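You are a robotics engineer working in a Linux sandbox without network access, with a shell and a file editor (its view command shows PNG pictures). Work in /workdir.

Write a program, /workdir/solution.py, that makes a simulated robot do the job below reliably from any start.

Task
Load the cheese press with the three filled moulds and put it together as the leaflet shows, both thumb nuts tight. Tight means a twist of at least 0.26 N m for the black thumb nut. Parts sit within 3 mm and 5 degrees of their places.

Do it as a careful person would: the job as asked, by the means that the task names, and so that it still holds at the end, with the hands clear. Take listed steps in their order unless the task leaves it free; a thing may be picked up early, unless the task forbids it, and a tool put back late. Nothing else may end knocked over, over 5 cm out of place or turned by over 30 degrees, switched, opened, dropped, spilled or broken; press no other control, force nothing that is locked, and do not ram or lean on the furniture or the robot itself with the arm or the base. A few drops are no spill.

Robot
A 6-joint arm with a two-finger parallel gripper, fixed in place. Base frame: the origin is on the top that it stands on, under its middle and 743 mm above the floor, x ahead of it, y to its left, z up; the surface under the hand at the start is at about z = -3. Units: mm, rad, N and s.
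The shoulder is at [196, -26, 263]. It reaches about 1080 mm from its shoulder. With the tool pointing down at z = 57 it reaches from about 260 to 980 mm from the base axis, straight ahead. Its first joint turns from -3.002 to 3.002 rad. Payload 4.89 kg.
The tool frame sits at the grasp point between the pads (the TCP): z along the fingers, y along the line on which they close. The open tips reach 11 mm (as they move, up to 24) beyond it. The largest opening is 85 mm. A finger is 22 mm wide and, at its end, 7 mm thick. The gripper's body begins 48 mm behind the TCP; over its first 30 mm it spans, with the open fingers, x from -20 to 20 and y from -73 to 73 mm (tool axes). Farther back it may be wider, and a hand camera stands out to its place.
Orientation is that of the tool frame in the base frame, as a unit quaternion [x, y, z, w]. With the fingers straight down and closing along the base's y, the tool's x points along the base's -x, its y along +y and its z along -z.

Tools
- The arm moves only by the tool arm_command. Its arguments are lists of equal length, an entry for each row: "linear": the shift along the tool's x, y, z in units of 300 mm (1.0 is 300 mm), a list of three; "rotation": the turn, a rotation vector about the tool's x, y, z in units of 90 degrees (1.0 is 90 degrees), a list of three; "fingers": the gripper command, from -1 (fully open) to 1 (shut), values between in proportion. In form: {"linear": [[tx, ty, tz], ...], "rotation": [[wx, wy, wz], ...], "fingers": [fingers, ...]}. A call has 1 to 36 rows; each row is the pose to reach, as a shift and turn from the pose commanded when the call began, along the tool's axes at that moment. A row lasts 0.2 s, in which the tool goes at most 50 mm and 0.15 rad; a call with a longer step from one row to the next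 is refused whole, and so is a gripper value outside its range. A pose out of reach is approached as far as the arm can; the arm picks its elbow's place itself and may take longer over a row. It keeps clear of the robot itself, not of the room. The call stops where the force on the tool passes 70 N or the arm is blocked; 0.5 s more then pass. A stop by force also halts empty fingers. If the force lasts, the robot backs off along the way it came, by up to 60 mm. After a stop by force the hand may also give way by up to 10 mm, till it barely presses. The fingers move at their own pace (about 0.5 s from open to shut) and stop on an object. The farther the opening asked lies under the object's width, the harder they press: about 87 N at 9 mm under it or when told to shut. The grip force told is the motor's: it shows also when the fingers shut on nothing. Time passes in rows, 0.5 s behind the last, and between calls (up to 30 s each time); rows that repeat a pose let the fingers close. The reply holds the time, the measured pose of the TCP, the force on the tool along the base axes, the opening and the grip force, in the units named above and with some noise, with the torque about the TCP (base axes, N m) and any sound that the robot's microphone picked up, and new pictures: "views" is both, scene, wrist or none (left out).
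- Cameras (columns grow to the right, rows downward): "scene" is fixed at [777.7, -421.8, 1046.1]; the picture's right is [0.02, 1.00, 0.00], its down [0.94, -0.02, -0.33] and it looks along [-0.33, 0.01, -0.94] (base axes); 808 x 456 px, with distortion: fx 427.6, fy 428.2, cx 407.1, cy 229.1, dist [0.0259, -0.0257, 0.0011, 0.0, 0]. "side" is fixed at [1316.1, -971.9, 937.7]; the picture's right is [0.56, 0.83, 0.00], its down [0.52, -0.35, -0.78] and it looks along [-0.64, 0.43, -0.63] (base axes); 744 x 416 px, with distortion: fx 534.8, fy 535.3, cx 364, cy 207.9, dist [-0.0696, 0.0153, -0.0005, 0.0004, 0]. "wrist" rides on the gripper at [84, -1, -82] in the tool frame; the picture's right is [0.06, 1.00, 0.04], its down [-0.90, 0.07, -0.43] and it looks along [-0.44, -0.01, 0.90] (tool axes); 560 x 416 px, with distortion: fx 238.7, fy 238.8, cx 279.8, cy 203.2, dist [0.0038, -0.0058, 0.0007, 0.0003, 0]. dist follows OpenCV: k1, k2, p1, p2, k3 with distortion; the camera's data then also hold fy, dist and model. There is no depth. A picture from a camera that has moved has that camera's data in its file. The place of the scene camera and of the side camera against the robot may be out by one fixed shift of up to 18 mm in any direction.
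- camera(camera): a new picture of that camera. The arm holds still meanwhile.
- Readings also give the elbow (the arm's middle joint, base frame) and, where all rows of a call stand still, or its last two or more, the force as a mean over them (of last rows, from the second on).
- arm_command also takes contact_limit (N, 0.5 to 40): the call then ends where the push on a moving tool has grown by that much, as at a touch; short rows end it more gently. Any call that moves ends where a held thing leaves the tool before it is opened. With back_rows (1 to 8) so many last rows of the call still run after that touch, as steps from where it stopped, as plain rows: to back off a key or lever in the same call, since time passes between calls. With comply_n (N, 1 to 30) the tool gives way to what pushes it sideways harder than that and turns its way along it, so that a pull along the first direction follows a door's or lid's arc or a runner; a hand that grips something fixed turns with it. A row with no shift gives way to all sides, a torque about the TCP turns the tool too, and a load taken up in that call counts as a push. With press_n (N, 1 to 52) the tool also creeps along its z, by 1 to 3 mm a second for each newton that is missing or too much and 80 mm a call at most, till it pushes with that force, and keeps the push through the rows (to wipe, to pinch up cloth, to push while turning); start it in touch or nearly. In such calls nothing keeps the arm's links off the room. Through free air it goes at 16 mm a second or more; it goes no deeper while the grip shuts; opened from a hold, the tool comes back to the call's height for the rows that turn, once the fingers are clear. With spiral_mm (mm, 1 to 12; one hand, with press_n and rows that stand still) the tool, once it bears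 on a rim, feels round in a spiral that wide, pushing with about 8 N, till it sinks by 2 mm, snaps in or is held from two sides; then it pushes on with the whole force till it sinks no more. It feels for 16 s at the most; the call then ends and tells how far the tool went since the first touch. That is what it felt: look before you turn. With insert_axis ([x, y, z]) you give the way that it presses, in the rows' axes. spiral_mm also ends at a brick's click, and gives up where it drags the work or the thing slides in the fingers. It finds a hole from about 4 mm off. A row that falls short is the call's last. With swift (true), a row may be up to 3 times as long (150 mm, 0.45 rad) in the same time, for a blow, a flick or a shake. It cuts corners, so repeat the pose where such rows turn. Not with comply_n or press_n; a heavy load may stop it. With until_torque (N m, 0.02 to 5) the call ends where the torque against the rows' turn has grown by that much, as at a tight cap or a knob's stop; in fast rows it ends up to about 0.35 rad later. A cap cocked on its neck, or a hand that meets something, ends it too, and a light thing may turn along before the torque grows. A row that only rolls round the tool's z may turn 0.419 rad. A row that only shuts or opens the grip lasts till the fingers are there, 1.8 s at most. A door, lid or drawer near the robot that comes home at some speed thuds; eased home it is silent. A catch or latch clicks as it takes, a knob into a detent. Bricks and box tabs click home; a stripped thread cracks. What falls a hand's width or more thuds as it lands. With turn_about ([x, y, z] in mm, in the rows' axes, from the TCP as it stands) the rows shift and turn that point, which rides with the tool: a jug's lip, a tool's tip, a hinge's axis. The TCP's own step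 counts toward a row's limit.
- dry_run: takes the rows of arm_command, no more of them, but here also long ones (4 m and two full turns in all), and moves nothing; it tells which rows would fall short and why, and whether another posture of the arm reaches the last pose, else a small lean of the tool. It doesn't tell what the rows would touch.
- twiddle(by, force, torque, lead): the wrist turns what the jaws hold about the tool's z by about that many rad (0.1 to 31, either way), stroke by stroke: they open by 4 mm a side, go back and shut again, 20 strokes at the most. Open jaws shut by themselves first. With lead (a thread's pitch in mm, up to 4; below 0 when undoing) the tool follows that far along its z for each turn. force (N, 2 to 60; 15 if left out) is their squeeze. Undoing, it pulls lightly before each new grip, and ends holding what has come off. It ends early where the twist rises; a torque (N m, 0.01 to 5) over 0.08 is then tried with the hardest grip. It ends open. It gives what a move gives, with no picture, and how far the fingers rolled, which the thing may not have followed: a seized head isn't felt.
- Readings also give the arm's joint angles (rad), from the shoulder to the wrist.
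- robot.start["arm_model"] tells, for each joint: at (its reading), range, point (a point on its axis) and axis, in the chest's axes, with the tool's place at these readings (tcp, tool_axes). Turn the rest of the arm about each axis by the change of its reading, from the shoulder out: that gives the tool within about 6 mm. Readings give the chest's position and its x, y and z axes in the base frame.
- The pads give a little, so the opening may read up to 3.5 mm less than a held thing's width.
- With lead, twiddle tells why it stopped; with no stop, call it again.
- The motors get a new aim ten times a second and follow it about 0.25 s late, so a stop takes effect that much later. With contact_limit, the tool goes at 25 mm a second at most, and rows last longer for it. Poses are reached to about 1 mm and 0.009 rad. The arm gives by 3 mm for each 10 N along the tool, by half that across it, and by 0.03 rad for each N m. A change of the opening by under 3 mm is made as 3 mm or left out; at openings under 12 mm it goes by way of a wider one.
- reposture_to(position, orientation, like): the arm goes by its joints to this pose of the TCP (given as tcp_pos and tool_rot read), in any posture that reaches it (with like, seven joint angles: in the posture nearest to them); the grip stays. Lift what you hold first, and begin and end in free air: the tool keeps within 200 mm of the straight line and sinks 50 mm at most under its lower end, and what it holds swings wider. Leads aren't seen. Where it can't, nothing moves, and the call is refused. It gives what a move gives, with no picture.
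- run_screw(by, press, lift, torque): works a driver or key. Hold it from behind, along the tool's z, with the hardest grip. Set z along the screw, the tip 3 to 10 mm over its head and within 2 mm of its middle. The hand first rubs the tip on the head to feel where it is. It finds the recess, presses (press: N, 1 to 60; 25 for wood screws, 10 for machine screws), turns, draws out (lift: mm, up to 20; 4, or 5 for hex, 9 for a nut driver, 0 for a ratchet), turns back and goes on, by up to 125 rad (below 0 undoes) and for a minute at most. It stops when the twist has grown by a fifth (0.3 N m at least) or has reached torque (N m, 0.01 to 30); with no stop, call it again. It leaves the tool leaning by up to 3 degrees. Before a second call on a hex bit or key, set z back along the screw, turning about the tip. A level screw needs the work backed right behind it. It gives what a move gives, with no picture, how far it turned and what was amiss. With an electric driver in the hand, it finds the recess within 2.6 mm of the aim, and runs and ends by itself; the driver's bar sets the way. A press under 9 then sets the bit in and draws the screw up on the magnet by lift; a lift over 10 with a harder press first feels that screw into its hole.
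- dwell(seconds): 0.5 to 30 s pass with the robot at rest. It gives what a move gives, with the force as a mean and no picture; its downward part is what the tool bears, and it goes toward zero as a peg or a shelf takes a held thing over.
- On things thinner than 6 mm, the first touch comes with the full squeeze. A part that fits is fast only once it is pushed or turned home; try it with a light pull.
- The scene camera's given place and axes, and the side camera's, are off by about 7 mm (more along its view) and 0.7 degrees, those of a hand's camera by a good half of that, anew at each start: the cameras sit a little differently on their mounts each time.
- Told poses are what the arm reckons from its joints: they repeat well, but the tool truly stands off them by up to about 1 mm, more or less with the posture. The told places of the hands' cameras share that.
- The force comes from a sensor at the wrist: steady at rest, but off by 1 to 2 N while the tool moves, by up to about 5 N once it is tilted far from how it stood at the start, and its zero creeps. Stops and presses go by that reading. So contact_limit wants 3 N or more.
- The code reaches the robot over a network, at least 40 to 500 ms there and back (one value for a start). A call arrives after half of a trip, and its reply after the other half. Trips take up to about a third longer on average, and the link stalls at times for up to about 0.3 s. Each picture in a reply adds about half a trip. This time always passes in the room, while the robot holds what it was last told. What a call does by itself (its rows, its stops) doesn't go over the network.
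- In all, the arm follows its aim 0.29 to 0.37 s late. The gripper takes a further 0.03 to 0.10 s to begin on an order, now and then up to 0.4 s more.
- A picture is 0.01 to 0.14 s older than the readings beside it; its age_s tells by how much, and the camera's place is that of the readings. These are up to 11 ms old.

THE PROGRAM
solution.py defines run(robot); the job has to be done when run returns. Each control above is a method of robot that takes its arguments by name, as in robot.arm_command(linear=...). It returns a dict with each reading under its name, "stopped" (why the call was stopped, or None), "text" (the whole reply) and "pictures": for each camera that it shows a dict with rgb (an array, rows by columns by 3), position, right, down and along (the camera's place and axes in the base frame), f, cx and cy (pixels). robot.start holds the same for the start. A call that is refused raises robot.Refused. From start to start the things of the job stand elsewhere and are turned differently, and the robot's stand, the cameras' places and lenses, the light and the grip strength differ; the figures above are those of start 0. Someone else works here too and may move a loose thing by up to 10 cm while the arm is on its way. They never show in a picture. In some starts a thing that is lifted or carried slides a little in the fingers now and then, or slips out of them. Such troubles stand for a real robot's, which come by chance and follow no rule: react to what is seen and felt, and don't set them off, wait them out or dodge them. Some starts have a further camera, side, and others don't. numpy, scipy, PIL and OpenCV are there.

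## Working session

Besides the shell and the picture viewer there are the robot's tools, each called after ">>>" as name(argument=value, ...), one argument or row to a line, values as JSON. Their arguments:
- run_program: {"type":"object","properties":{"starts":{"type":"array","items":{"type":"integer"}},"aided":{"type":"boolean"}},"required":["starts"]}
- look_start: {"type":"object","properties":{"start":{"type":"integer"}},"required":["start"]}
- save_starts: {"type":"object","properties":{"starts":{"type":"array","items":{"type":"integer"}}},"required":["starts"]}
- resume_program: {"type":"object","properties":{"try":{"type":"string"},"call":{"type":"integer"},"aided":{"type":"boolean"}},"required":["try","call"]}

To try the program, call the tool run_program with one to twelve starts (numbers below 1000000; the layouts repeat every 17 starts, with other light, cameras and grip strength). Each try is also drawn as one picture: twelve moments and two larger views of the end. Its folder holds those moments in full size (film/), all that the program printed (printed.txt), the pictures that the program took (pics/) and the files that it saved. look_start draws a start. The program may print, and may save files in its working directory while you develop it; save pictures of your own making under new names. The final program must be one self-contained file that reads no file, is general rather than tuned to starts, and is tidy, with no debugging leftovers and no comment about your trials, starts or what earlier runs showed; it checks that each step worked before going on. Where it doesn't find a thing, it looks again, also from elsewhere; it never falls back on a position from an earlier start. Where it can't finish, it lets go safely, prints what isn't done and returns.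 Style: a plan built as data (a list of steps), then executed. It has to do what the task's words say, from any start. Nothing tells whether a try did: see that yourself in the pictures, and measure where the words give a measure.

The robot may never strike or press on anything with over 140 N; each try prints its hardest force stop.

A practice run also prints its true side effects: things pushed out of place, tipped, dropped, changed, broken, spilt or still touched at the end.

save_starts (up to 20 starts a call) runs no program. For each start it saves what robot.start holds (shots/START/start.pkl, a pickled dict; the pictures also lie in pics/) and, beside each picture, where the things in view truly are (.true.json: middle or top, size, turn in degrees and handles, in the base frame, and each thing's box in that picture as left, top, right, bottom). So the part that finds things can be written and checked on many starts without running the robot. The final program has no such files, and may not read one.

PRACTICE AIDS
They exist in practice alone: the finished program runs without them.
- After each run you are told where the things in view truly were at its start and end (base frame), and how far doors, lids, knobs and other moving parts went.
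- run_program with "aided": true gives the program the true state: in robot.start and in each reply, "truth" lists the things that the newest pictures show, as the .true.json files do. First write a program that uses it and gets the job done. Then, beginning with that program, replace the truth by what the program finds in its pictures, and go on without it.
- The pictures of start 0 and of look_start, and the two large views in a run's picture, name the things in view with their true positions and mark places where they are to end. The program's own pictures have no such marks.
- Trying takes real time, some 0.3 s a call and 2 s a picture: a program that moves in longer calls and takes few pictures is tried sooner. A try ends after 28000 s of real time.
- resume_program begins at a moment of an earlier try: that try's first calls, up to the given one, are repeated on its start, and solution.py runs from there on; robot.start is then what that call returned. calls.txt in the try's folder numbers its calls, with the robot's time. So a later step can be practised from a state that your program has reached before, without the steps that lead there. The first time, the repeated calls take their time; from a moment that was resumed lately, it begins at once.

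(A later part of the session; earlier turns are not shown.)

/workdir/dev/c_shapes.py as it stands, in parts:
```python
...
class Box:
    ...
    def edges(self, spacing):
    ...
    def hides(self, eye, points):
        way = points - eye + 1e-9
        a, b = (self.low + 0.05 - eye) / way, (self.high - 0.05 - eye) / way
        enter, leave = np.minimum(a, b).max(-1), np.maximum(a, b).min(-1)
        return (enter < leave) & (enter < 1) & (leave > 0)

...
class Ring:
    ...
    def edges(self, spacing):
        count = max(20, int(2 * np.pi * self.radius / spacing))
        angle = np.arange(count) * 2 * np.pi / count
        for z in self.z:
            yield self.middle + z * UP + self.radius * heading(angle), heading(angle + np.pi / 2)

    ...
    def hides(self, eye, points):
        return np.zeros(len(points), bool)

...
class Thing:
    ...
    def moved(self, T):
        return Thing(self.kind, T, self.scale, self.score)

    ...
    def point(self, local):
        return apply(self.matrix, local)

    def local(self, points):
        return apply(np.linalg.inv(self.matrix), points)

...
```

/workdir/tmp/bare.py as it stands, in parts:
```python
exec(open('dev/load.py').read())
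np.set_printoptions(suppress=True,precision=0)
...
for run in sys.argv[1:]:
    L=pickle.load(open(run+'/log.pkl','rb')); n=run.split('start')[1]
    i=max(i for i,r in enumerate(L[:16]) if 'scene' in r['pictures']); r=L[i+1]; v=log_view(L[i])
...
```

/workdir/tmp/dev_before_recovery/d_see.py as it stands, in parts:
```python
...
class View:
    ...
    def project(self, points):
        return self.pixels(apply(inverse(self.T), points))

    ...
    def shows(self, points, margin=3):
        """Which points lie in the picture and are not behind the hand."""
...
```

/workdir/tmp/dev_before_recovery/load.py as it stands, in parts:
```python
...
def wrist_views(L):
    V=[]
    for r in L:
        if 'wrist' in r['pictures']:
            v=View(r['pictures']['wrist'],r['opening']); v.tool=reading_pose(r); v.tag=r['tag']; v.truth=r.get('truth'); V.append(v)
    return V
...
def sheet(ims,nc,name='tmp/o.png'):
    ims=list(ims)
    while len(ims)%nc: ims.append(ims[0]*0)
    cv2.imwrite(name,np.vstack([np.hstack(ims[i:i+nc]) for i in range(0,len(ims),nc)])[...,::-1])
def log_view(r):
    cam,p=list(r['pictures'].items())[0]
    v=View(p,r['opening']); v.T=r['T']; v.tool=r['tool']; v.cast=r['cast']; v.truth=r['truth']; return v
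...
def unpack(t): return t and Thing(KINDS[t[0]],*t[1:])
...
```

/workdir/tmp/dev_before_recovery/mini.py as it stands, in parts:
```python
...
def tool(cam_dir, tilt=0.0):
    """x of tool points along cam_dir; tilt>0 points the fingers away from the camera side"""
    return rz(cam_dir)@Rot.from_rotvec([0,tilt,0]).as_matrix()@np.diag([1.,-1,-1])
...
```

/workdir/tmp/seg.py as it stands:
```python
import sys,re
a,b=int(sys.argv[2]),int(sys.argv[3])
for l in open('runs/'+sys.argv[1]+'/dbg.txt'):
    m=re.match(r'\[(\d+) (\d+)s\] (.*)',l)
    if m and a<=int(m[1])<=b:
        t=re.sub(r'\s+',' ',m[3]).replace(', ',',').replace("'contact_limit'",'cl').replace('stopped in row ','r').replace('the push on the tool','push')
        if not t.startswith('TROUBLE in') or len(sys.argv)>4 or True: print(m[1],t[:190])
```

```bash
cd /workdir && cat > tmp/shown.py <<'E'
# shown.py RUN "[call numbers]" scale ncols : pictures with the models drawn in
exec(open('dev/load.py').read())
L=pickle.load(open('runs/'+sys.argv[1]+'/log.pkl','rb')); sc=float(sys.argv[3]); ims=[]
for n in eval(sys.argv[2]):
    r=min(L,key=lambda r:abs(r['n']-n)); v=log_view(r)
    im=cv2.resize(list(r['pictures'].values())[0]['rgb'],None,fx=sc,fy=sc,interpolation=cv2.INTER_CUBIC).copy()
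    th=[unpack(t) for t in [r['base']]+r['loose']+r['fitted']]
    if r['held']: h=unpack(r['held']); th.append(h.moved(v.tool@h.T))
    for t in th if len(sys.argv)<6 else []:
        P=t.point(t.kind.edges(t.local(v.T[:3,3]))[0]); ok=v.shows(P)
        for o in th:
            if o is not t: ok&=~o.hides(v.T[:3,3],P)
        for p in v.project(P[ok]): im[min(int((p[1]+.5)*sc),len(im)-1),int((p[0]+.5)*sc)]=(255,0,255)
    cv2.putText(im,f"{r['n']} {r['tag']}",(5,20),0,0.6,(255,255,0),2); ims.append(cv2.resize(im,(int(560*sc),int(416*sc))))
sheet(ims,int(sys.argv[4]))
E
python3 tmp/shown.py 019_start6 "[33,39,45,59]" 1.7 2; python3 tmp/seg.py 019_start6 26 32;  python3 tmp/seg.py 019_start6 63 73
```

```text
26  . 15 [452.3,-336.5,170.5] roll 2.311 F [-0.4,-0.3,0.5] M [0.04,-0.08,0.0] o 85.1 0.0 
27 scan + ['drip block [ 470.8 -340.9 -1.6] yaw 172.9 tilt 0.1 sc 0.93','wooden bar [ 468.9 -270.6 8.2] yaw 166.5 tilt 0.0 sc 0.59'] - []
27  grip drip block 2.2 lean 0 w 57 open 75 depth 13 slack 5.3
28  . 3 [451.4,-338.2,86.6] roll 2.293 F [-0.2,0.0,0.7] M [0.01,-0.05,0.0] o 85.1 0.0 
29  shows close_in drip block 0.92
29 approach drip block [ 471. -341. -2.1] yaw 172.9 tilt 0.0 sc 0.92
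29  grip drip block 2.1 lean 0 w 57 open 75 depth 13 slack 5.3
30  . 5 [450.6,-338.3,50.1] roll 2.292 F [0.0,-0.5,0.3] M [0.08,0.0,0.02] o 75.3 0.0 
31  shows reach_for drip block 0.9
32  . 11 {cl: 6} [451.2,-338.7,20.7] roll 2.293 F [0.3,-0.2,0.3] M [0.02,0.04,0.0] o 75.3 0.1 
63  . 7 {cl: 12} [482.2,-542.8,84.0] roll 0.525 F [0.4,0.3,-1.0] M [-0.04,0.06,-0.01] o 47.3 21.9 
64  . 2 [484.1,-543.6,86.6] roll 0.527 F [0.2,0.2,-0.7] M [0.0,0.01,0.0] o 47.3 22.5 
65  hold True 
65  base False d [-1.15 3.22 -0. ] r [ 0. 0. -0.08] sc 0.00 [0.57,0.63]
66  . 2 [483.0,-541.0,86.6] roll 0.527 F [0.4,-0.7,-0.6] M [0.11,0.07,0.0] o 47.3 22.8 
67  hold True 
67  base True d [ 0.11 -0.06 -0. ] r [0. 0. 0.01] sc 0.00 [0.64,0.64]
68  . 3 [482.9,-541.2,75.1] roll 0.527 F [0.3,0.0,-0.2] M [0.0,0.07,0.02] o 47.3 22.1 
69  . 14 {cl: 5} [483.0,-541.1,66.9] roll 0.527 F [-0.1,0.2,0.7] M [0.0,-0.02,0.0] o 47.3 22.3 STOP r12: the force on the tool changed by as much as was asked 
70  . 2 {'press_n': 8,'spiral_mm': 4} [481.0,-538.8,57.4] roll 0.525 F [0.4,0.2,1.0] M [-0.01,0.06,0.02] o 47.3 22.0 STOP r2: it sank and bears again,or is held from two sides ['the tool went s
70  spiral -> 18.0
70 lowered True mould [2.78 1.24 0.04] F [0.07 0.99 5.9 ]
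71  . 2 [481.0,-538.7,57.4] roll 0.525 F [0.1,0.0,0.0] M [0.0,0.03,0.02] o 57.1 0.0 
72  . 3 [481.1,-538.8,102.4] roll 0.525 F [0.5,0.2,-0.4] M [-0.03,0.06,0.0] o 57.7 0.0 
73  base True d [-0.13 -0.07 0. ] r [ 0. 0. -0.] sc 0.00 [0.63,0.63]
73  sits True d [-1.98 1.39 -0.53] r [0. 0. 0.] sc 0.63
73 === STEP fit mould -68.0 real 263
73  grip mould 0.0 lean 0 w 47 open 65 depth 28 slack 11.3
73  grip mould 29.9 lean -20 w 47 open 65 depth 28 slack 11.3
73  grip mould 0.0 lean 0 w 47 open 65 depth 28 slack 11.3
```

View /workdir/tmp/o.png

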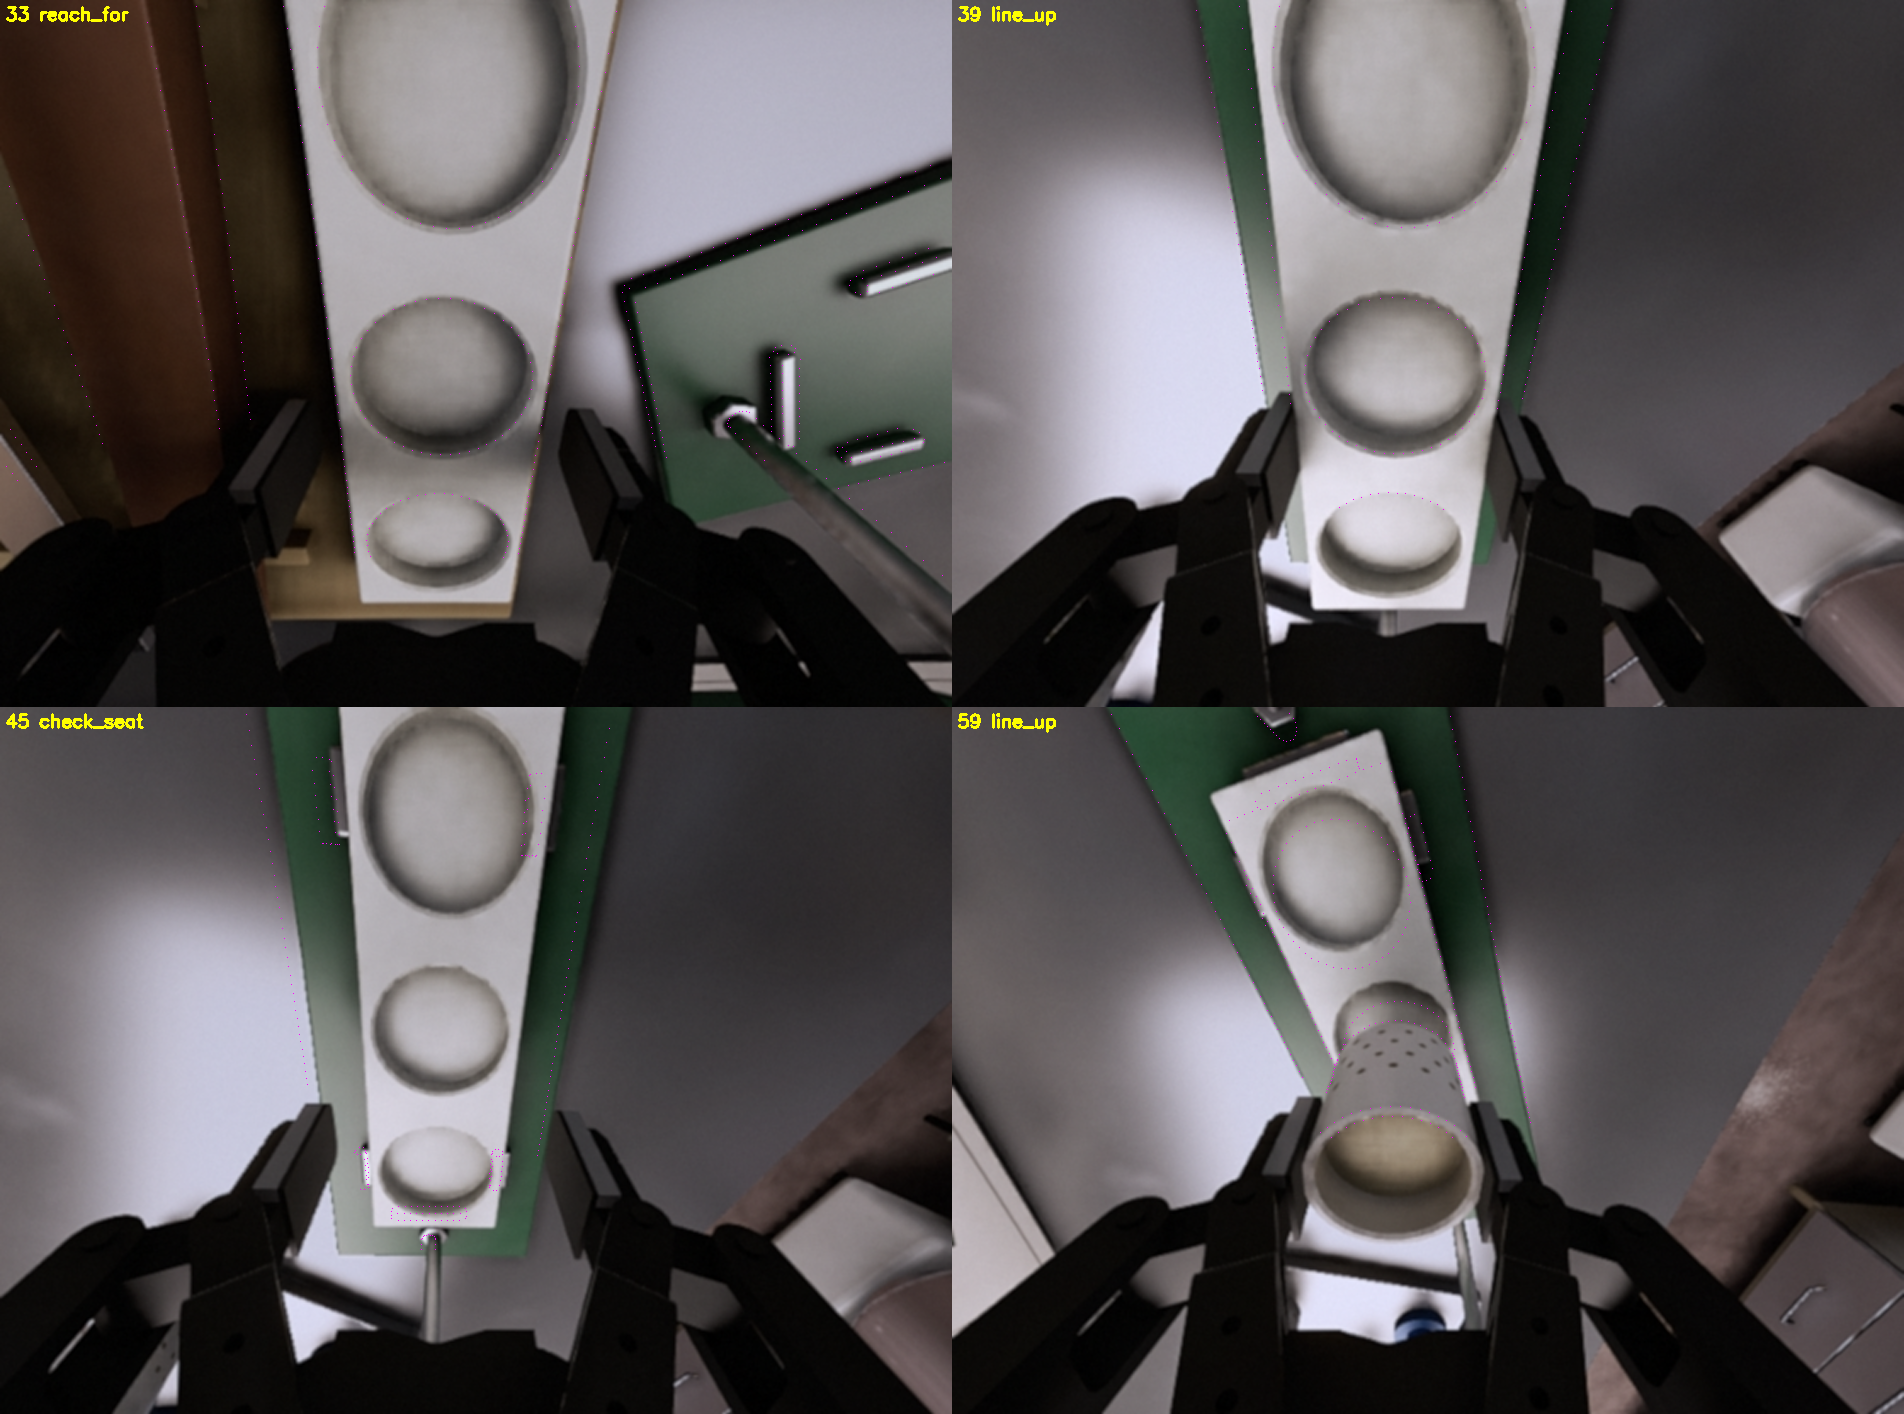

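```bash
cd /workdir && python3 tmp/seg.py 019_start9 408 449 | grep -v "grip \|shows" | cut -c1-175; python3 tmp/shown.py 019_start9 "[417,419,421,449]" 1.4 2
```

```text
408  . 6 [593.0,-316.3,111.9] roll -0.49 F [0.4,-0.2,-0.6] M [0.03,0.06,-0.01] o 22.1 31.9 
409  hold True 
409 held follower [-0. -0. 47.7] yaw 164.8 tilt 179.7 sc 0.75 seen d [ 0.16 -0. 0.06] r [0. 0.02 0. ] sc 0.61
410  . 11 [445.5,-387.0,146.0] roll -0.426 F [0.1,-0.2,0.1] M [0.03,0.0,0.01] o 22.1 31.0 
411  hold True 
411  base True d [-0.01 0.13 -0. ] r [0. 0. 0.28] sc 0.00 [0.59,0.59]
412  . 3 [445.5,-386.7,133.2] roll -0.426 F [0.1,0.1,0.2] M [0.0,0.01,0.0] o 22.1 31.8 
413  . 15 {cl: 5} [444.7,-386.8,118.1] roll -0.426 F [0.3,0.0,-0.1] M [0.0,0.06,0.0] o 22.1 31.0 
414  . 22 {cl: 7} [445.4,-387.0,109.7] roll -0.426 F [-0.4,-0.2,0.4] M [0.03,-0.05,0.0] o 22.1 31.5 STOP r13: the force on the tool changed by as much as was asked 
414 lowered True follower [-0.29 0.05 2.54] F [-0.4 -0.2 0.4]
415  . 2 [445.4,-387.0,109.6] roll -0.426 F [-0.1,0.2,0.0] M [-0.01,-0.01,0.01] o 32.6 0.2 
416  . 3 [445.1,-386.7,155.1] roll -0.426 F [-0.1,-0.2,-0.1] M [0.03,-0.02,-0.01] o 32.6 0.1 
417  base True d [-0.02 0.06 -0. ] r [0. 0. 0.12] sc 0.00 [0.6,0.6]
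417  sits True d [ 0.2 -0.65 2. ] r [0. 0. 0.] sc 0.66
417 === STEP fit wooden bar 0.0 real 881
418  . 8 [553.5,-122.1,190.3] roll -0.297 F [-0.3,-0.4,-0.3] M [0.06,-0.06,0.0] o 85.3 0.1 
419 scan + ['wooden bar [ 553.2 -119.9 17.2] yaw 167.7 tilt 0.1 sc 0.76','spring [480.7 -2.3 2.1] yaw 0.0 tilt 0.0 sc 0.75','steel bar [542.8 -61.2 17.5] yaw 172.8 tilt 0.4 sc
420  . 3 [553.2,-119.6,106.6] roll -0.288 F [0.5,-0.3,0.5] M [0.05,0.08,0.0] o 85.3 0.0 
421 approach wooden bar [ 553.4 -119.7 17.2] yaw 167.7 tilt 1.7 sc 0.78
422  . 4 [552.8,-121.2,72.8] roll -0.305 F [0.5,-0.2,0.7] M [0.05,0.07,0.0] o 48.3 0.1 
424  . 12 {cl: 6} [553.6,-119.9,42.0] roll -0.302 F [-0.2,0.6,0.5] M [-0.08,-0.03,0.0] o 48.3 0.0 
426  . 2 [553.2,-120.5,42.4] roll -0.304 F [0.5,0.0,0.5] M [0.02,0.12,0.0] o 30.3 62.0 
428  . 6 [552.9,-122.4,107.3] roll -0.307 F [-0.4,-0.5,-1.1] M [0.08,-0.05,-0.01] o 30.3 62.3 
429  hold True 
429 held wooden bar [-0.3 -0. 25.2] yaw -0.0 tilt 179.9 sc 0.78 seen d [-0.02 -0.03 0.1 ] r [-0. -0.03 -0.02] sc 0.61
430  . 16 [504.0,-421.1,211.4] roll -0.456 F [-0.6,0.7,-1.4] M [-0.09,-0.08,-0.01] o 30.3 61.3 
431  hold True 
431  base False d [0.45 1.7 0. ] r [ 0. 0. -1.35] sc 0.00 [0.36,0.36]
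432  . 2 [505.9,-419.0,211.1] roll -0.428 F [-0.3,-0.1,-1.2] M [0.02,-0.04,-0.01] o 30.3 61.9 
433  hold True 
433  base True d [-0.3 0.27 0. ] r [ 0. 0. -0.15] sc 0.00 [0.35,0.35]
434  . 3 [504.8,-419.0,198.4] roll -0.429 F [-0.1,-0.1,-0.5] M [0.03,-0.02,0.0] o 30.3 61.9 
435  . 16 {cl: 5} [504.8,-419.2,190.2] roll -0.428 F [-0.7,-0.2,0.7] M [0.16,0.11,-0.01] o 30.3 61.8 STOP r13: the force on the tool changed by as much as was asked 
436  . 2 {'press_n': 8,'spiral_mm': 2.5} [509.6,-419.6,172.8] roll -0.384 F [1.9,-0.6,-2.7] M [-0.57,-0.84,-0.03] o 30.3 62.3 STOP r2: it sank and bears again,or is held from 
436  spiral -> 148.7
437  . 14 {cl: 10} [509.9,-419.3,172.6] roll -0.382 F [-2.9,3.5,1.9] M [-0.54,-0.87,0.11] o 30.3 61.8 STOP r3: the force on the tool changed by as much as was asked 
438  . 2 {'press_n': 8,'spiral_mm': 2.5} [510.8,-416.6,164.8] roll -0.346 F [0.3,1.4,-0.5] M [-0.19,-0.06,0.05] o 30.3 61.0 STOP r2: it sank and bears again,or is held from tw
438  spiral -> 140.8
439  . 11 {cl: 10} [510.7,-416.6,149.6] roll -0.347 F [-1.3,1.2,-4.3] M [-0.18,-0.25,-0.03] o 30.3 61.3 STOP r7: the force on the tool changed by as much as was asked 
440  . 2 {'press_n': 8,'spiral_mm': 2.5} [511.8,-416.2,132.4] roll -0.272 F [-4.4,1.1,8.7] M [-0.44,-0.46,-0.24] o 30.3 62.1 ['the tool went since the first touch: [0.8,0.8,-0
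440  spiral -> 108.6
441  . 20 {cl: 7} [512.0,-416.6,132.4] roll -0.276 F [-0.5,0.5,3.6] M [-0.24,-0.12,-0.11] o 30.3 61.5 STOP r5: the force on the tool changed by as much as was asked 
442  . 2 {'press_n': 8,'spiral_mm': 2.5} [512.0,-417.8,130.1] roll -0.309 F [-4.0,0.3,7.5] M [-0.48,-0.45,-0.34] o 30.3 61.5 ['the tool went since the first touch: [0.0,-0.9,-
442  spiral -> 106.2
443  . 18 {cl: 7} [512.0,-418.0,129.8] roll -0.309 F [-0.3,0.0,3.5] M [-0.19,-0.13,-0.09] o 30.3 61.6 STOP r7: the force on the tool changed by as much as was asked 
444  . 2 {'press_n': 8,'spiral_mm': 2.5} [509.4,-417.5,125.3] roll -0.372 F [0.8,0.1,4.4] M [-0.14,-0.24,0.03] o 30.3 61.3 ['the tool went since the first touch: [-3.0,0.0,-4.
444  spiral -> 101.4
444 lowered True wooden bar [-1.86 -3.46 2.37] F [-0.96 -0.36 6.93]
445  . 2 [509.3,-417.5,125.2] roll -0.374 F [0.6,0.0,-0.2] M [0.01,0.09,0.0] o 40.5 0.0 
446  . 3 [511.9,-418.4,168.9] roll -0.368 F [0.8,-0.1,-0.5] M [0.02,0.11,-0.02] o 40.5 0.0 
448  . 13 [468.7,-479.4,247.8] roll -2.1 F [0.6,0.2,-0.1] M [-0.02,0.08,-0.01] o 85.3 0.0 
```

View /workdir/tmp/o.png

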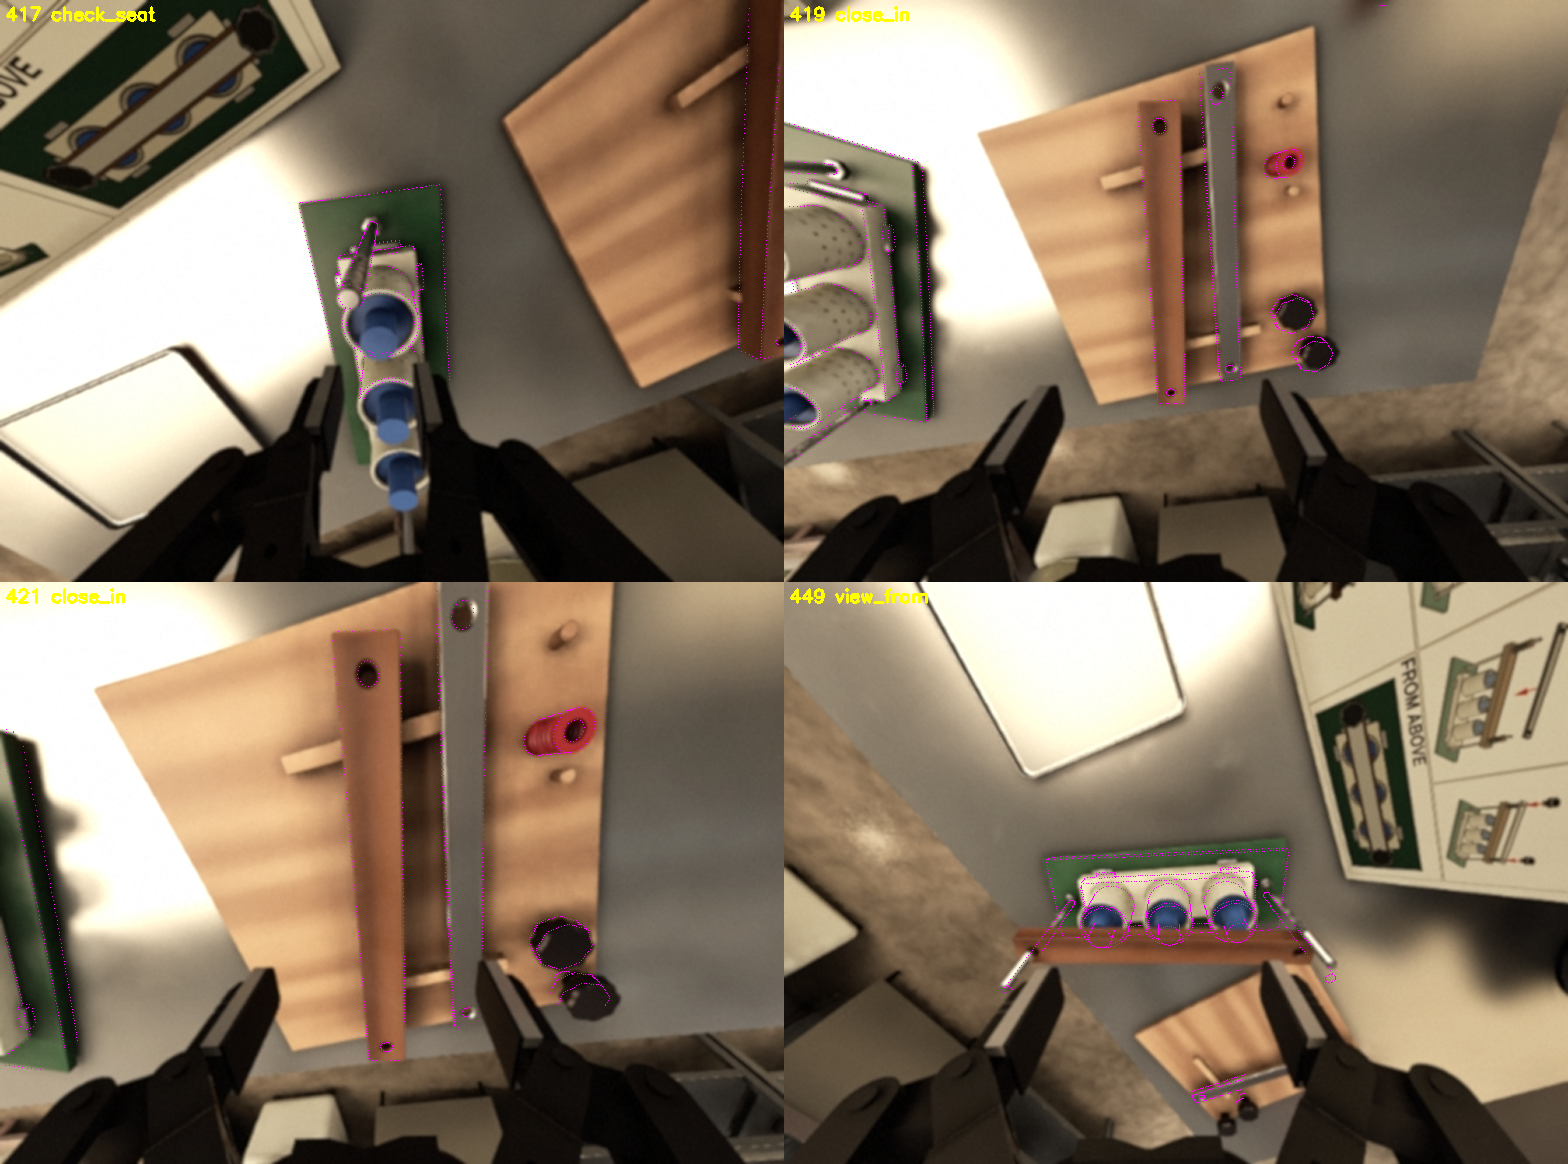

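```bash
cd /workdir && grep -h -A1 "SLIDE" runs/01[789]*/dbg.txt | grep SLIDE | cut -c1-110; echo; for s in 10 4 6; do n=$(grep "lowered False thumb" runs/019_start$s/dbg.txt | head -1 | sed 's/\[//; s/ .*//'); python3 tmp/seg.py 019_start$s $((n-9)) $((n+13)) | grep -v "grip \|shows" | cut -c1-150; echo; done
```

```text
[76 168s]   hold False SLIDE d [ 0.15 -0.57  6.44] r [-0.08 -1.1  -0.  ] sc 0.83
[218 390s]   hold False SLIDE d [ 0.47 -0.41 10.25] r [-0.   -0.58 -0.  ] sc 0.86
[81 176s]   hold False SLIDE d [ 0.73 -0.12  2.88] r [ 0.02 -0.74 -0.  ] sc 0.72
[313 575s]   hold False SLIDE d [ 0.6  -0.02  3.72] r [-0.   -0.81  0.03] sc 0.84
[64 144s]   hold False SLIDE d [-0.72 -0.61  3.01] r [-0.02 -2.65 -0.1 ] sc 0.92
[108 212s]   hold False SLIDE d [-0.04 -0.64 -3.07] r [0.08 0.61 0.  ] sc 0.77
[133 254s]   hold False SLIDE d [-0.46 -0.67 -1.24] r [ 0.07 -0.39 -0.  ] sc 0.88
[520 951s]   hold False SLIDE d [-2.87  0.23  0.63] r [-0.   -0.49  0.  ] sc 0.73
[110 226s]   hold False SLIDE d [-0.96  0.17 13.93] r [-0.01  0.54  0.  ] sc 0.75
[291 554s]   hold False SLIDE d [ 0.09 -0.02  4.62] r [-0.01 -0.11 -0.  ] sc 0.76
[128 270s]   hold False SLIDE d [-1.39 -0.08 -1.18] r [-0.   -0.37  0.  ] sc 0.92
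[196 408s]   hold False SLIDE d [0.07 0.15 7.31] r [-0.02 -0.31  0.  ] sc 0.78
[326 661s]   hold False SLIDE d [-0.58 -0.09  4.26] r [ 0.01 -0.2   0.  ] sc 0.89
[443 923s]   hold False SLIDE d [-0.41 -0.26  5.17] r [ 0.   -5.87 -0.02] sc 0.67

687  . 6 [531.3,-641.9,102.0] roll -0.887 F [0.4,-0.6,0.1] M [0.07,0.06,-0.01] o 33.2 18.0 
688  hold True 
688 held thumb nut [-0. 0. 35.2] yaw 165.0 tilt 179.9 sc 0.75 seen d [ 0.07 -0. 0.05] r [-0. -0.01 -0. ] sc 0.29
689  . 17 [425.9,-306.0,207.3] roll -1.923 F [0.6,-0.6,0.3] M [0.07,0.09,0.01] o 33.2 18.9 
690  hold True 
690  base True d [ 0.21 0.36 -0. ] r [0. 0. 0.05] sc 0.00 [0.59,0.59]
691  . 3 [426.4,-304.8,194.4] roll -1.92 F [0.7,-0.3,1.0] M [0.04,0.11,0.01] o 33.2 17.9 
692  . 22 {cl: 7} [426.3,-305.9,185.2] roll -1.92 F [0.4,-0.9,1.3] M [0.01,0.09,0.02] o 33.2 18.3 STOP r14: the force on the tool changed by as much a
693  . 36 {'until_torque': 0.3} [426.3,-305.9,184.1] roll 2.676 F [-0.8,-2.9,0.6] M [-0.12,0.21,0.01] o 33.2 18.8 
694  . 4 [426.8,-304.7,187.4] roll 2.67 F [0.3,-0.7,0.0] M [0.08,0.06,0.0] o 33.2 19.0 
695  . 2 [426.7,-304.8,187.4] roll 2.669 F [0.6,-0.6,0.1] M [0.08,0.11,0.0] o 33.2 18.4 
695 thread False [ 0.47 -0.53 0.13]
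695 lowered False thumb nut [-0.28 -0.4 5.47] F [ 0.47 -0.53 0.13]
696  . 7 {cl: 12} [426.8,-304.6,207.7] roll 2.669 F [0.6,-0.2,0.1] M [0.02,0.1,-0.01] o 33.2 18.7 
697  . 34 [426.0,-304.9,206.4] roll -1.923 F [0.4,-0.9,0.1] M [0.13,0.09,0.01] o 33.2 18.4 
698  hold True 
698  base True d [-0. 0.38 -0. ] r [0. 0. 0.1] sc 0.00 [0.59,0.59]
699  . 3 [426.0,-305.2,194.3] roll -1.923 F [0.6,-0.5,0.8] M [0.06,0.11,0.02] o 33.2 18.9 
700  . 22 {cl: 7} [425.5,-305.9,182.0] roll -1.923 F [0.4,-2.8,1.0] M [0.09,0.14,-0.02] o 33.2 18.8 STOP r15: the force on the tool changed by as much
701  . 2 {'press_n': 8,'spiral_mm': 2.5} [425.4,-306.0,182.0] roll -1.937 F [1.7,-1.3,1.1] M [0.04,0.18,0.0] o 33.2 18.8 STOP r2: it sank and bears ag
701  spiral -> 160.2
702  . 36 {'until_torque': 0.3} [425.7,-306.3,181.2] roll 2.679 F [0.9,0.5,3.9] M [0.05,0.24,0.04] o 33.2 18.3 
703  . 4 [425.7,-306.3,181.3] roll 2.677 F [1.8,-1.7,-8.5] M [0.08,0.14,0.0] o 33.2 18.4 
704  . 2 [425.7,-306.3,181.3] roll 2.676 F [1.3,-1.0,-8.9] M [0.11,0.15,0.04] o 33.2 19.1 
705  . 1 [425.7,-306.3,181.3] roll 2.676 F [0.3,0.7,-0.2] M [0.11,0.18,0.03] o 33.2 18.5 
705 thread True [ 0.3 0.7 -0.2]
705 lowered True thumb nut [ 0.59 1.03 -1.08] F [ 0.3 0.7 -0.2]
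705 === STEP run down thumb nut 122.0 real 1700
706  . 1 [425.7,-306.3,181.2] roll 2.676 F [1.1,-0.4,0.4] M [0.04,0.19,0.01] o 45.2 0.0 
707  . 2 [426.4,-305.3,179.1] roll 2.676 F [0.1,0.3,1.2] M [-0.05,0.04,0.0] o 45.2 0.0 
708  . 14 [426.5,-305.4,178.7] roll -2.826 F [0.6,-0.6,0.8] M [0.05,0.09,0.01] o 45.2 0.1 

431  hold True 
431 held thumb nut [-0.4 -0. 36. ] yaw 15.2 tilt 180.0 sc 0.67 seen d [-0.07 -0. -0.02] r [-0. 0. 0.] sc 0.34
432  . 34 [683.2,-250.2,224.1] roll -2.096 F [0.4,0.2,-0.3] M [-0.03,0.05,-0.01] o 36.0 50.5 
433  hold True 
433  base False d [1.93 0.88 0. ] r [0. 0. 0.27] sc 0.00 [0.52,0.51]
434  . 2 [684.9,-248.9,224.2] roll -2.094 F [0.2,0.1,-0.2] M [-0.03,0.01,-0.01] o 36.0 50.2 
435  hold True 
435  base True d [ 0.07 -0.09 0. ] r [0. 0. 0.01] sc 0.00 [0.48,0.48]
436  . 3 [685.3,-248.4,210.9] roll -2.093 F [0.5,-0.2,0.2] M [0.03,0.05,0.0] o 36.0 49.8 
437  . 24 {cl: 7} [685.5,-248.6,200.6] roll -2.094 F [0.4,-0.2,0.7] M [0.01,0.02,0.01] o 36.0 49.8 STOP r13: the force on the tool changed by as much 
438  . 36 {'until_torque': 0.3} [685.8,-248.1,200.6] roll 2.674 F [1.0,0.6,4.8] M [0.06,-0.09,0.01] o 36.0 48.5 
439  . 4 [686.0,-248.8,202.9] roll 2.67 F [0.2,-0.1,-0.5] M [0.02,0.01,0.0] o 36.0 49.4 
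440  . 2 [686.0,-248.7,202.9] roll 2.67 F [0.4,-0.1,-0.4] M [0.01,0.04,0.0] o 36.0 49.5 
440 thread False [ 0.35 -0.18 -0.3 ]
440 lowered False thumb nut [ 0.33 -0.24 5.26] F [ 0.35 -0.18 -0.3 ]
441  . 8 {cl: 12} [685.9,-248.6,223.9] roll 2.67 F [0.1,-0.1,-0.4] M [0.02,-0.02,-0.01] o 36.0 49.4 
442  . 36 [685.3,-249.3,223.7] roll -2.096 F [0.3,-0.5,0.0] M [0.08,0.02,-0.02] o 35.6 39.5 
443  hold False SLIDE d [-0.41 -0.26 5.17] r [ 0. -5.87 -0.02] sc 0.67
443  base True d [ 0.06 -0.02 0. ] r [ 0. 0. -0.06] sc 0.00 [0.5,0.5]
444  . 2 [685.0,-246.4,229.6] roll -2.063 F [0.3,-0.2,-0.7] M [0.01,0.04,-0.02] o 35.6 39.8 
445  hold True 
445  base True d [-0.02 -0.09 0. ] r [ 0. 0. -0.03] sc 0.00 [0.47,0.47]
446  . 3 [685.4,-246.6,215.9] roll -2.063 F [0.1,-0.2,0.0] M [0.02,0.0,-0.01] o 35.6 39.5 
447  . 24 {cl: 7} [685.5,-246.9,207.7] roll -2.065 F [0.6,-0.3,0.8] M [0.04,0.05,-0.03] o 35.6 39.6 STOP r15: the force on the tool changed by as much
448  . 2 {'press_n': 8,'spiral_mm': 2.5} [685.2,-244.3,204.3] roll -2.056 F [-0.6,-0.4,1.6] M [0.0,-0.02,-0.02] o 35.6 40.2 STOP r2: it sank and bears
448  spiral -> 162.1
449  . 36 {'until_torque': 0.3} [681.4,-247.3,203.4] roll 2.623 F [-2.8,-1.0,3.1] M [0.06,0.09,0.01] o 35.6 39.5 
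450  . 4 [681.4,-247.3,203.4] roll 2.623 F [-0.8,-2.5,-5.1] M [-0.01,0.03,0.0] o 35.6 39.0 
451  . 2 [681.5,-247.3,203.4] roll 2.623 F [-0.6,-2.3,-5.4] M [-0.02,0.07,0.0] o 35.6 39.2 
452  . 1 [681.5,-247.3,203.4] roll 2.623 F [-2.1,-1.6,1.1] M [0.05,0.15,-0.01] o 35.6 40.2 
452 thread True [-2.1 -1.6 1.1]
452 lowered True thumb nut [-0.96 1.72 0.65] F [-2.1 -1.6 1.1]
452 === STEP run down thumb nut 122.0 real 1318
453  . 1 [683.0,-246.6,203.2] roll 2.616 F [0.7,-0.4,0.1] M [0.05,0.09,-0.01] o 47.1 0.1 

667  . 6 [434.3,-239.8,97.5] roll 2.222 F [0.8,-0.6,-0.2] M [0.1,0.09,0.0] o 33.9 34.2 
668  hold True 
668 held thumb nut [-0.2 -0. 35.7] yaw -15.3 tilt 180.0 sc 0.73 seen d [-0.12 0. -0.05] r [-0. 0. -0.] sc 0.36
669  . 35 [449.3,-428.5,202.5] roll -1.962 F [0.1,-1.0,0.0] M [0.13,0.01,0.0] o 33.9 35.1 
670  hold True 
670  base True d [-0.32 0.33 -0. ] r [ 0. 0. -0.07] sc 0.00 [0.65,0.65]
671  . 3 [449.3,-428.2,190.3] roll -1.962 F [0.5,-0.7,-0.1] M [0.09,0.07,0.02] o 33.9 34.7 
672  . 23 {cl: 7} [449.1,-427.4,180.9] roll -1.96 F [0.4,-0.2,0.4] M [0.13,0.06,0.0] o 33.9 34.6 STOP r14: the force on the tool changed by as much as
673  . 36 {'until_torque': 0.3} [449.7,-427.0,178.7] roll 2.679 F [-1.5,3.7,-0.7] M [0.26,0.2,0.0] o 33.9 34.9 
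674  . 4 [449.6,-428.1,183.2] roll 2.674 F [0.4,-0.9,-0.5] M [0.15,0.03,0.01] o 33.9 34.9 
675  . 2 [449.6,-428.0,183.1] roll 2.674 F [0.5,-0.9,-0.4] M [0.14,0.05,0.01] o 33.9 34.9 
675 thread False [ 0.5 -0.93 -0.37]
675 lowered False thumb nut [-0.4 0.32 5.89] F [ 0.5 -0.93 -0.37]
676  . 7 {cl: 12} [450.0,-427.9,202.7] roll 2.674 F [1.0,-0.8,-0.8] M [0.11,0.13,0.01] o 33.9 34.9 
677  . 35 [449.3,-427.8,202.3] roll -1.958 F [0.5,-0.9,-0.3] M [0.12,0.06,0.0] o 33.9 34.6 
678  hold True 
678  base True d [-0.03 0.06 0. ] r [ 0. 0. -0.08] sc 0.00 [0.64,0.64]
679  . 3 [449.4,-428.1,190.3] roll -1.958 F [0.5,-1.0,0.1] M [0.14,0.06,0.0] o 33.9 35.1 
680  . 23 {cl: 7} [449.6,-427.0,180.8] roll -1.958 F [0.4,-1.1,-0.3] M [0.17,0.04,0.0] o 33.9 34.6 STOP r14: the force on the tool changed by as much 
681  . 2 {'press_n': 8,'spiral_mm': 2.5} [447.7,-423.4,177.7] roll -1.967 F [-1.5,-1.9,7.2] M [0.11,-0.09,-0.01] o 33.9 33.6 ['the tool went since the
681  spiral -> 160.7
682  . 36 {'until_torque': 0.3} [446.8,-423.6,176.5] roll 2.688 F [-5.0,-0.1,10.4] M [0.24,0.04,0.03] o 33.9 33.1 
683  . 4 [446.8,-423.6,176.5] roll 2.688 F [-3.4,-2.7,0.8] M [0.18,0.01,-0.02] o 33.9 33.3 
684  . 2 [446.8,-423.6,176.5] roll 2.69 F [-3.6,-3.0,1.0] M [0.19,-0.02,-0.02] o 33.9 32.5 
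684 thread False [-3.38 -2.83 0.98]
684 lowered False thumb nut [ 5. 1.82 -1.11] F [-3.38 -2.83 0.98]
685  . 9 {cl: 12} [447.6,-422.9,176.7] roll 2.69 F [0.4,-0.7,-0.1] M [0.15,0.0,-0.02] o 33.9 32.5 STOP r4: the force on the tool changed by as much as
686  . 2 [447.6,-422.9,176.7] roll 2.69 F [0.5,-1.1,-0.1] M [0.16,0.04,0.0] o 43.7 0.1 
687  . 3 [448.0,-422.7,221.9] roll 2.69 F [0.4,-0.9,-0.6] M [0.14,0.06,0.01] o 43.7 0.2 
687 TROUBLE in seat the thumb nut sticks on its way in
687 TROUBLE in fit the thumb nut sticks on its way in
688  . 2 [448.0,-422.7,221.7] roll 2.69 F [0.3,-1.1,-0.7] M [0.16,0.04,0.0] o 53.5 0.0 
```

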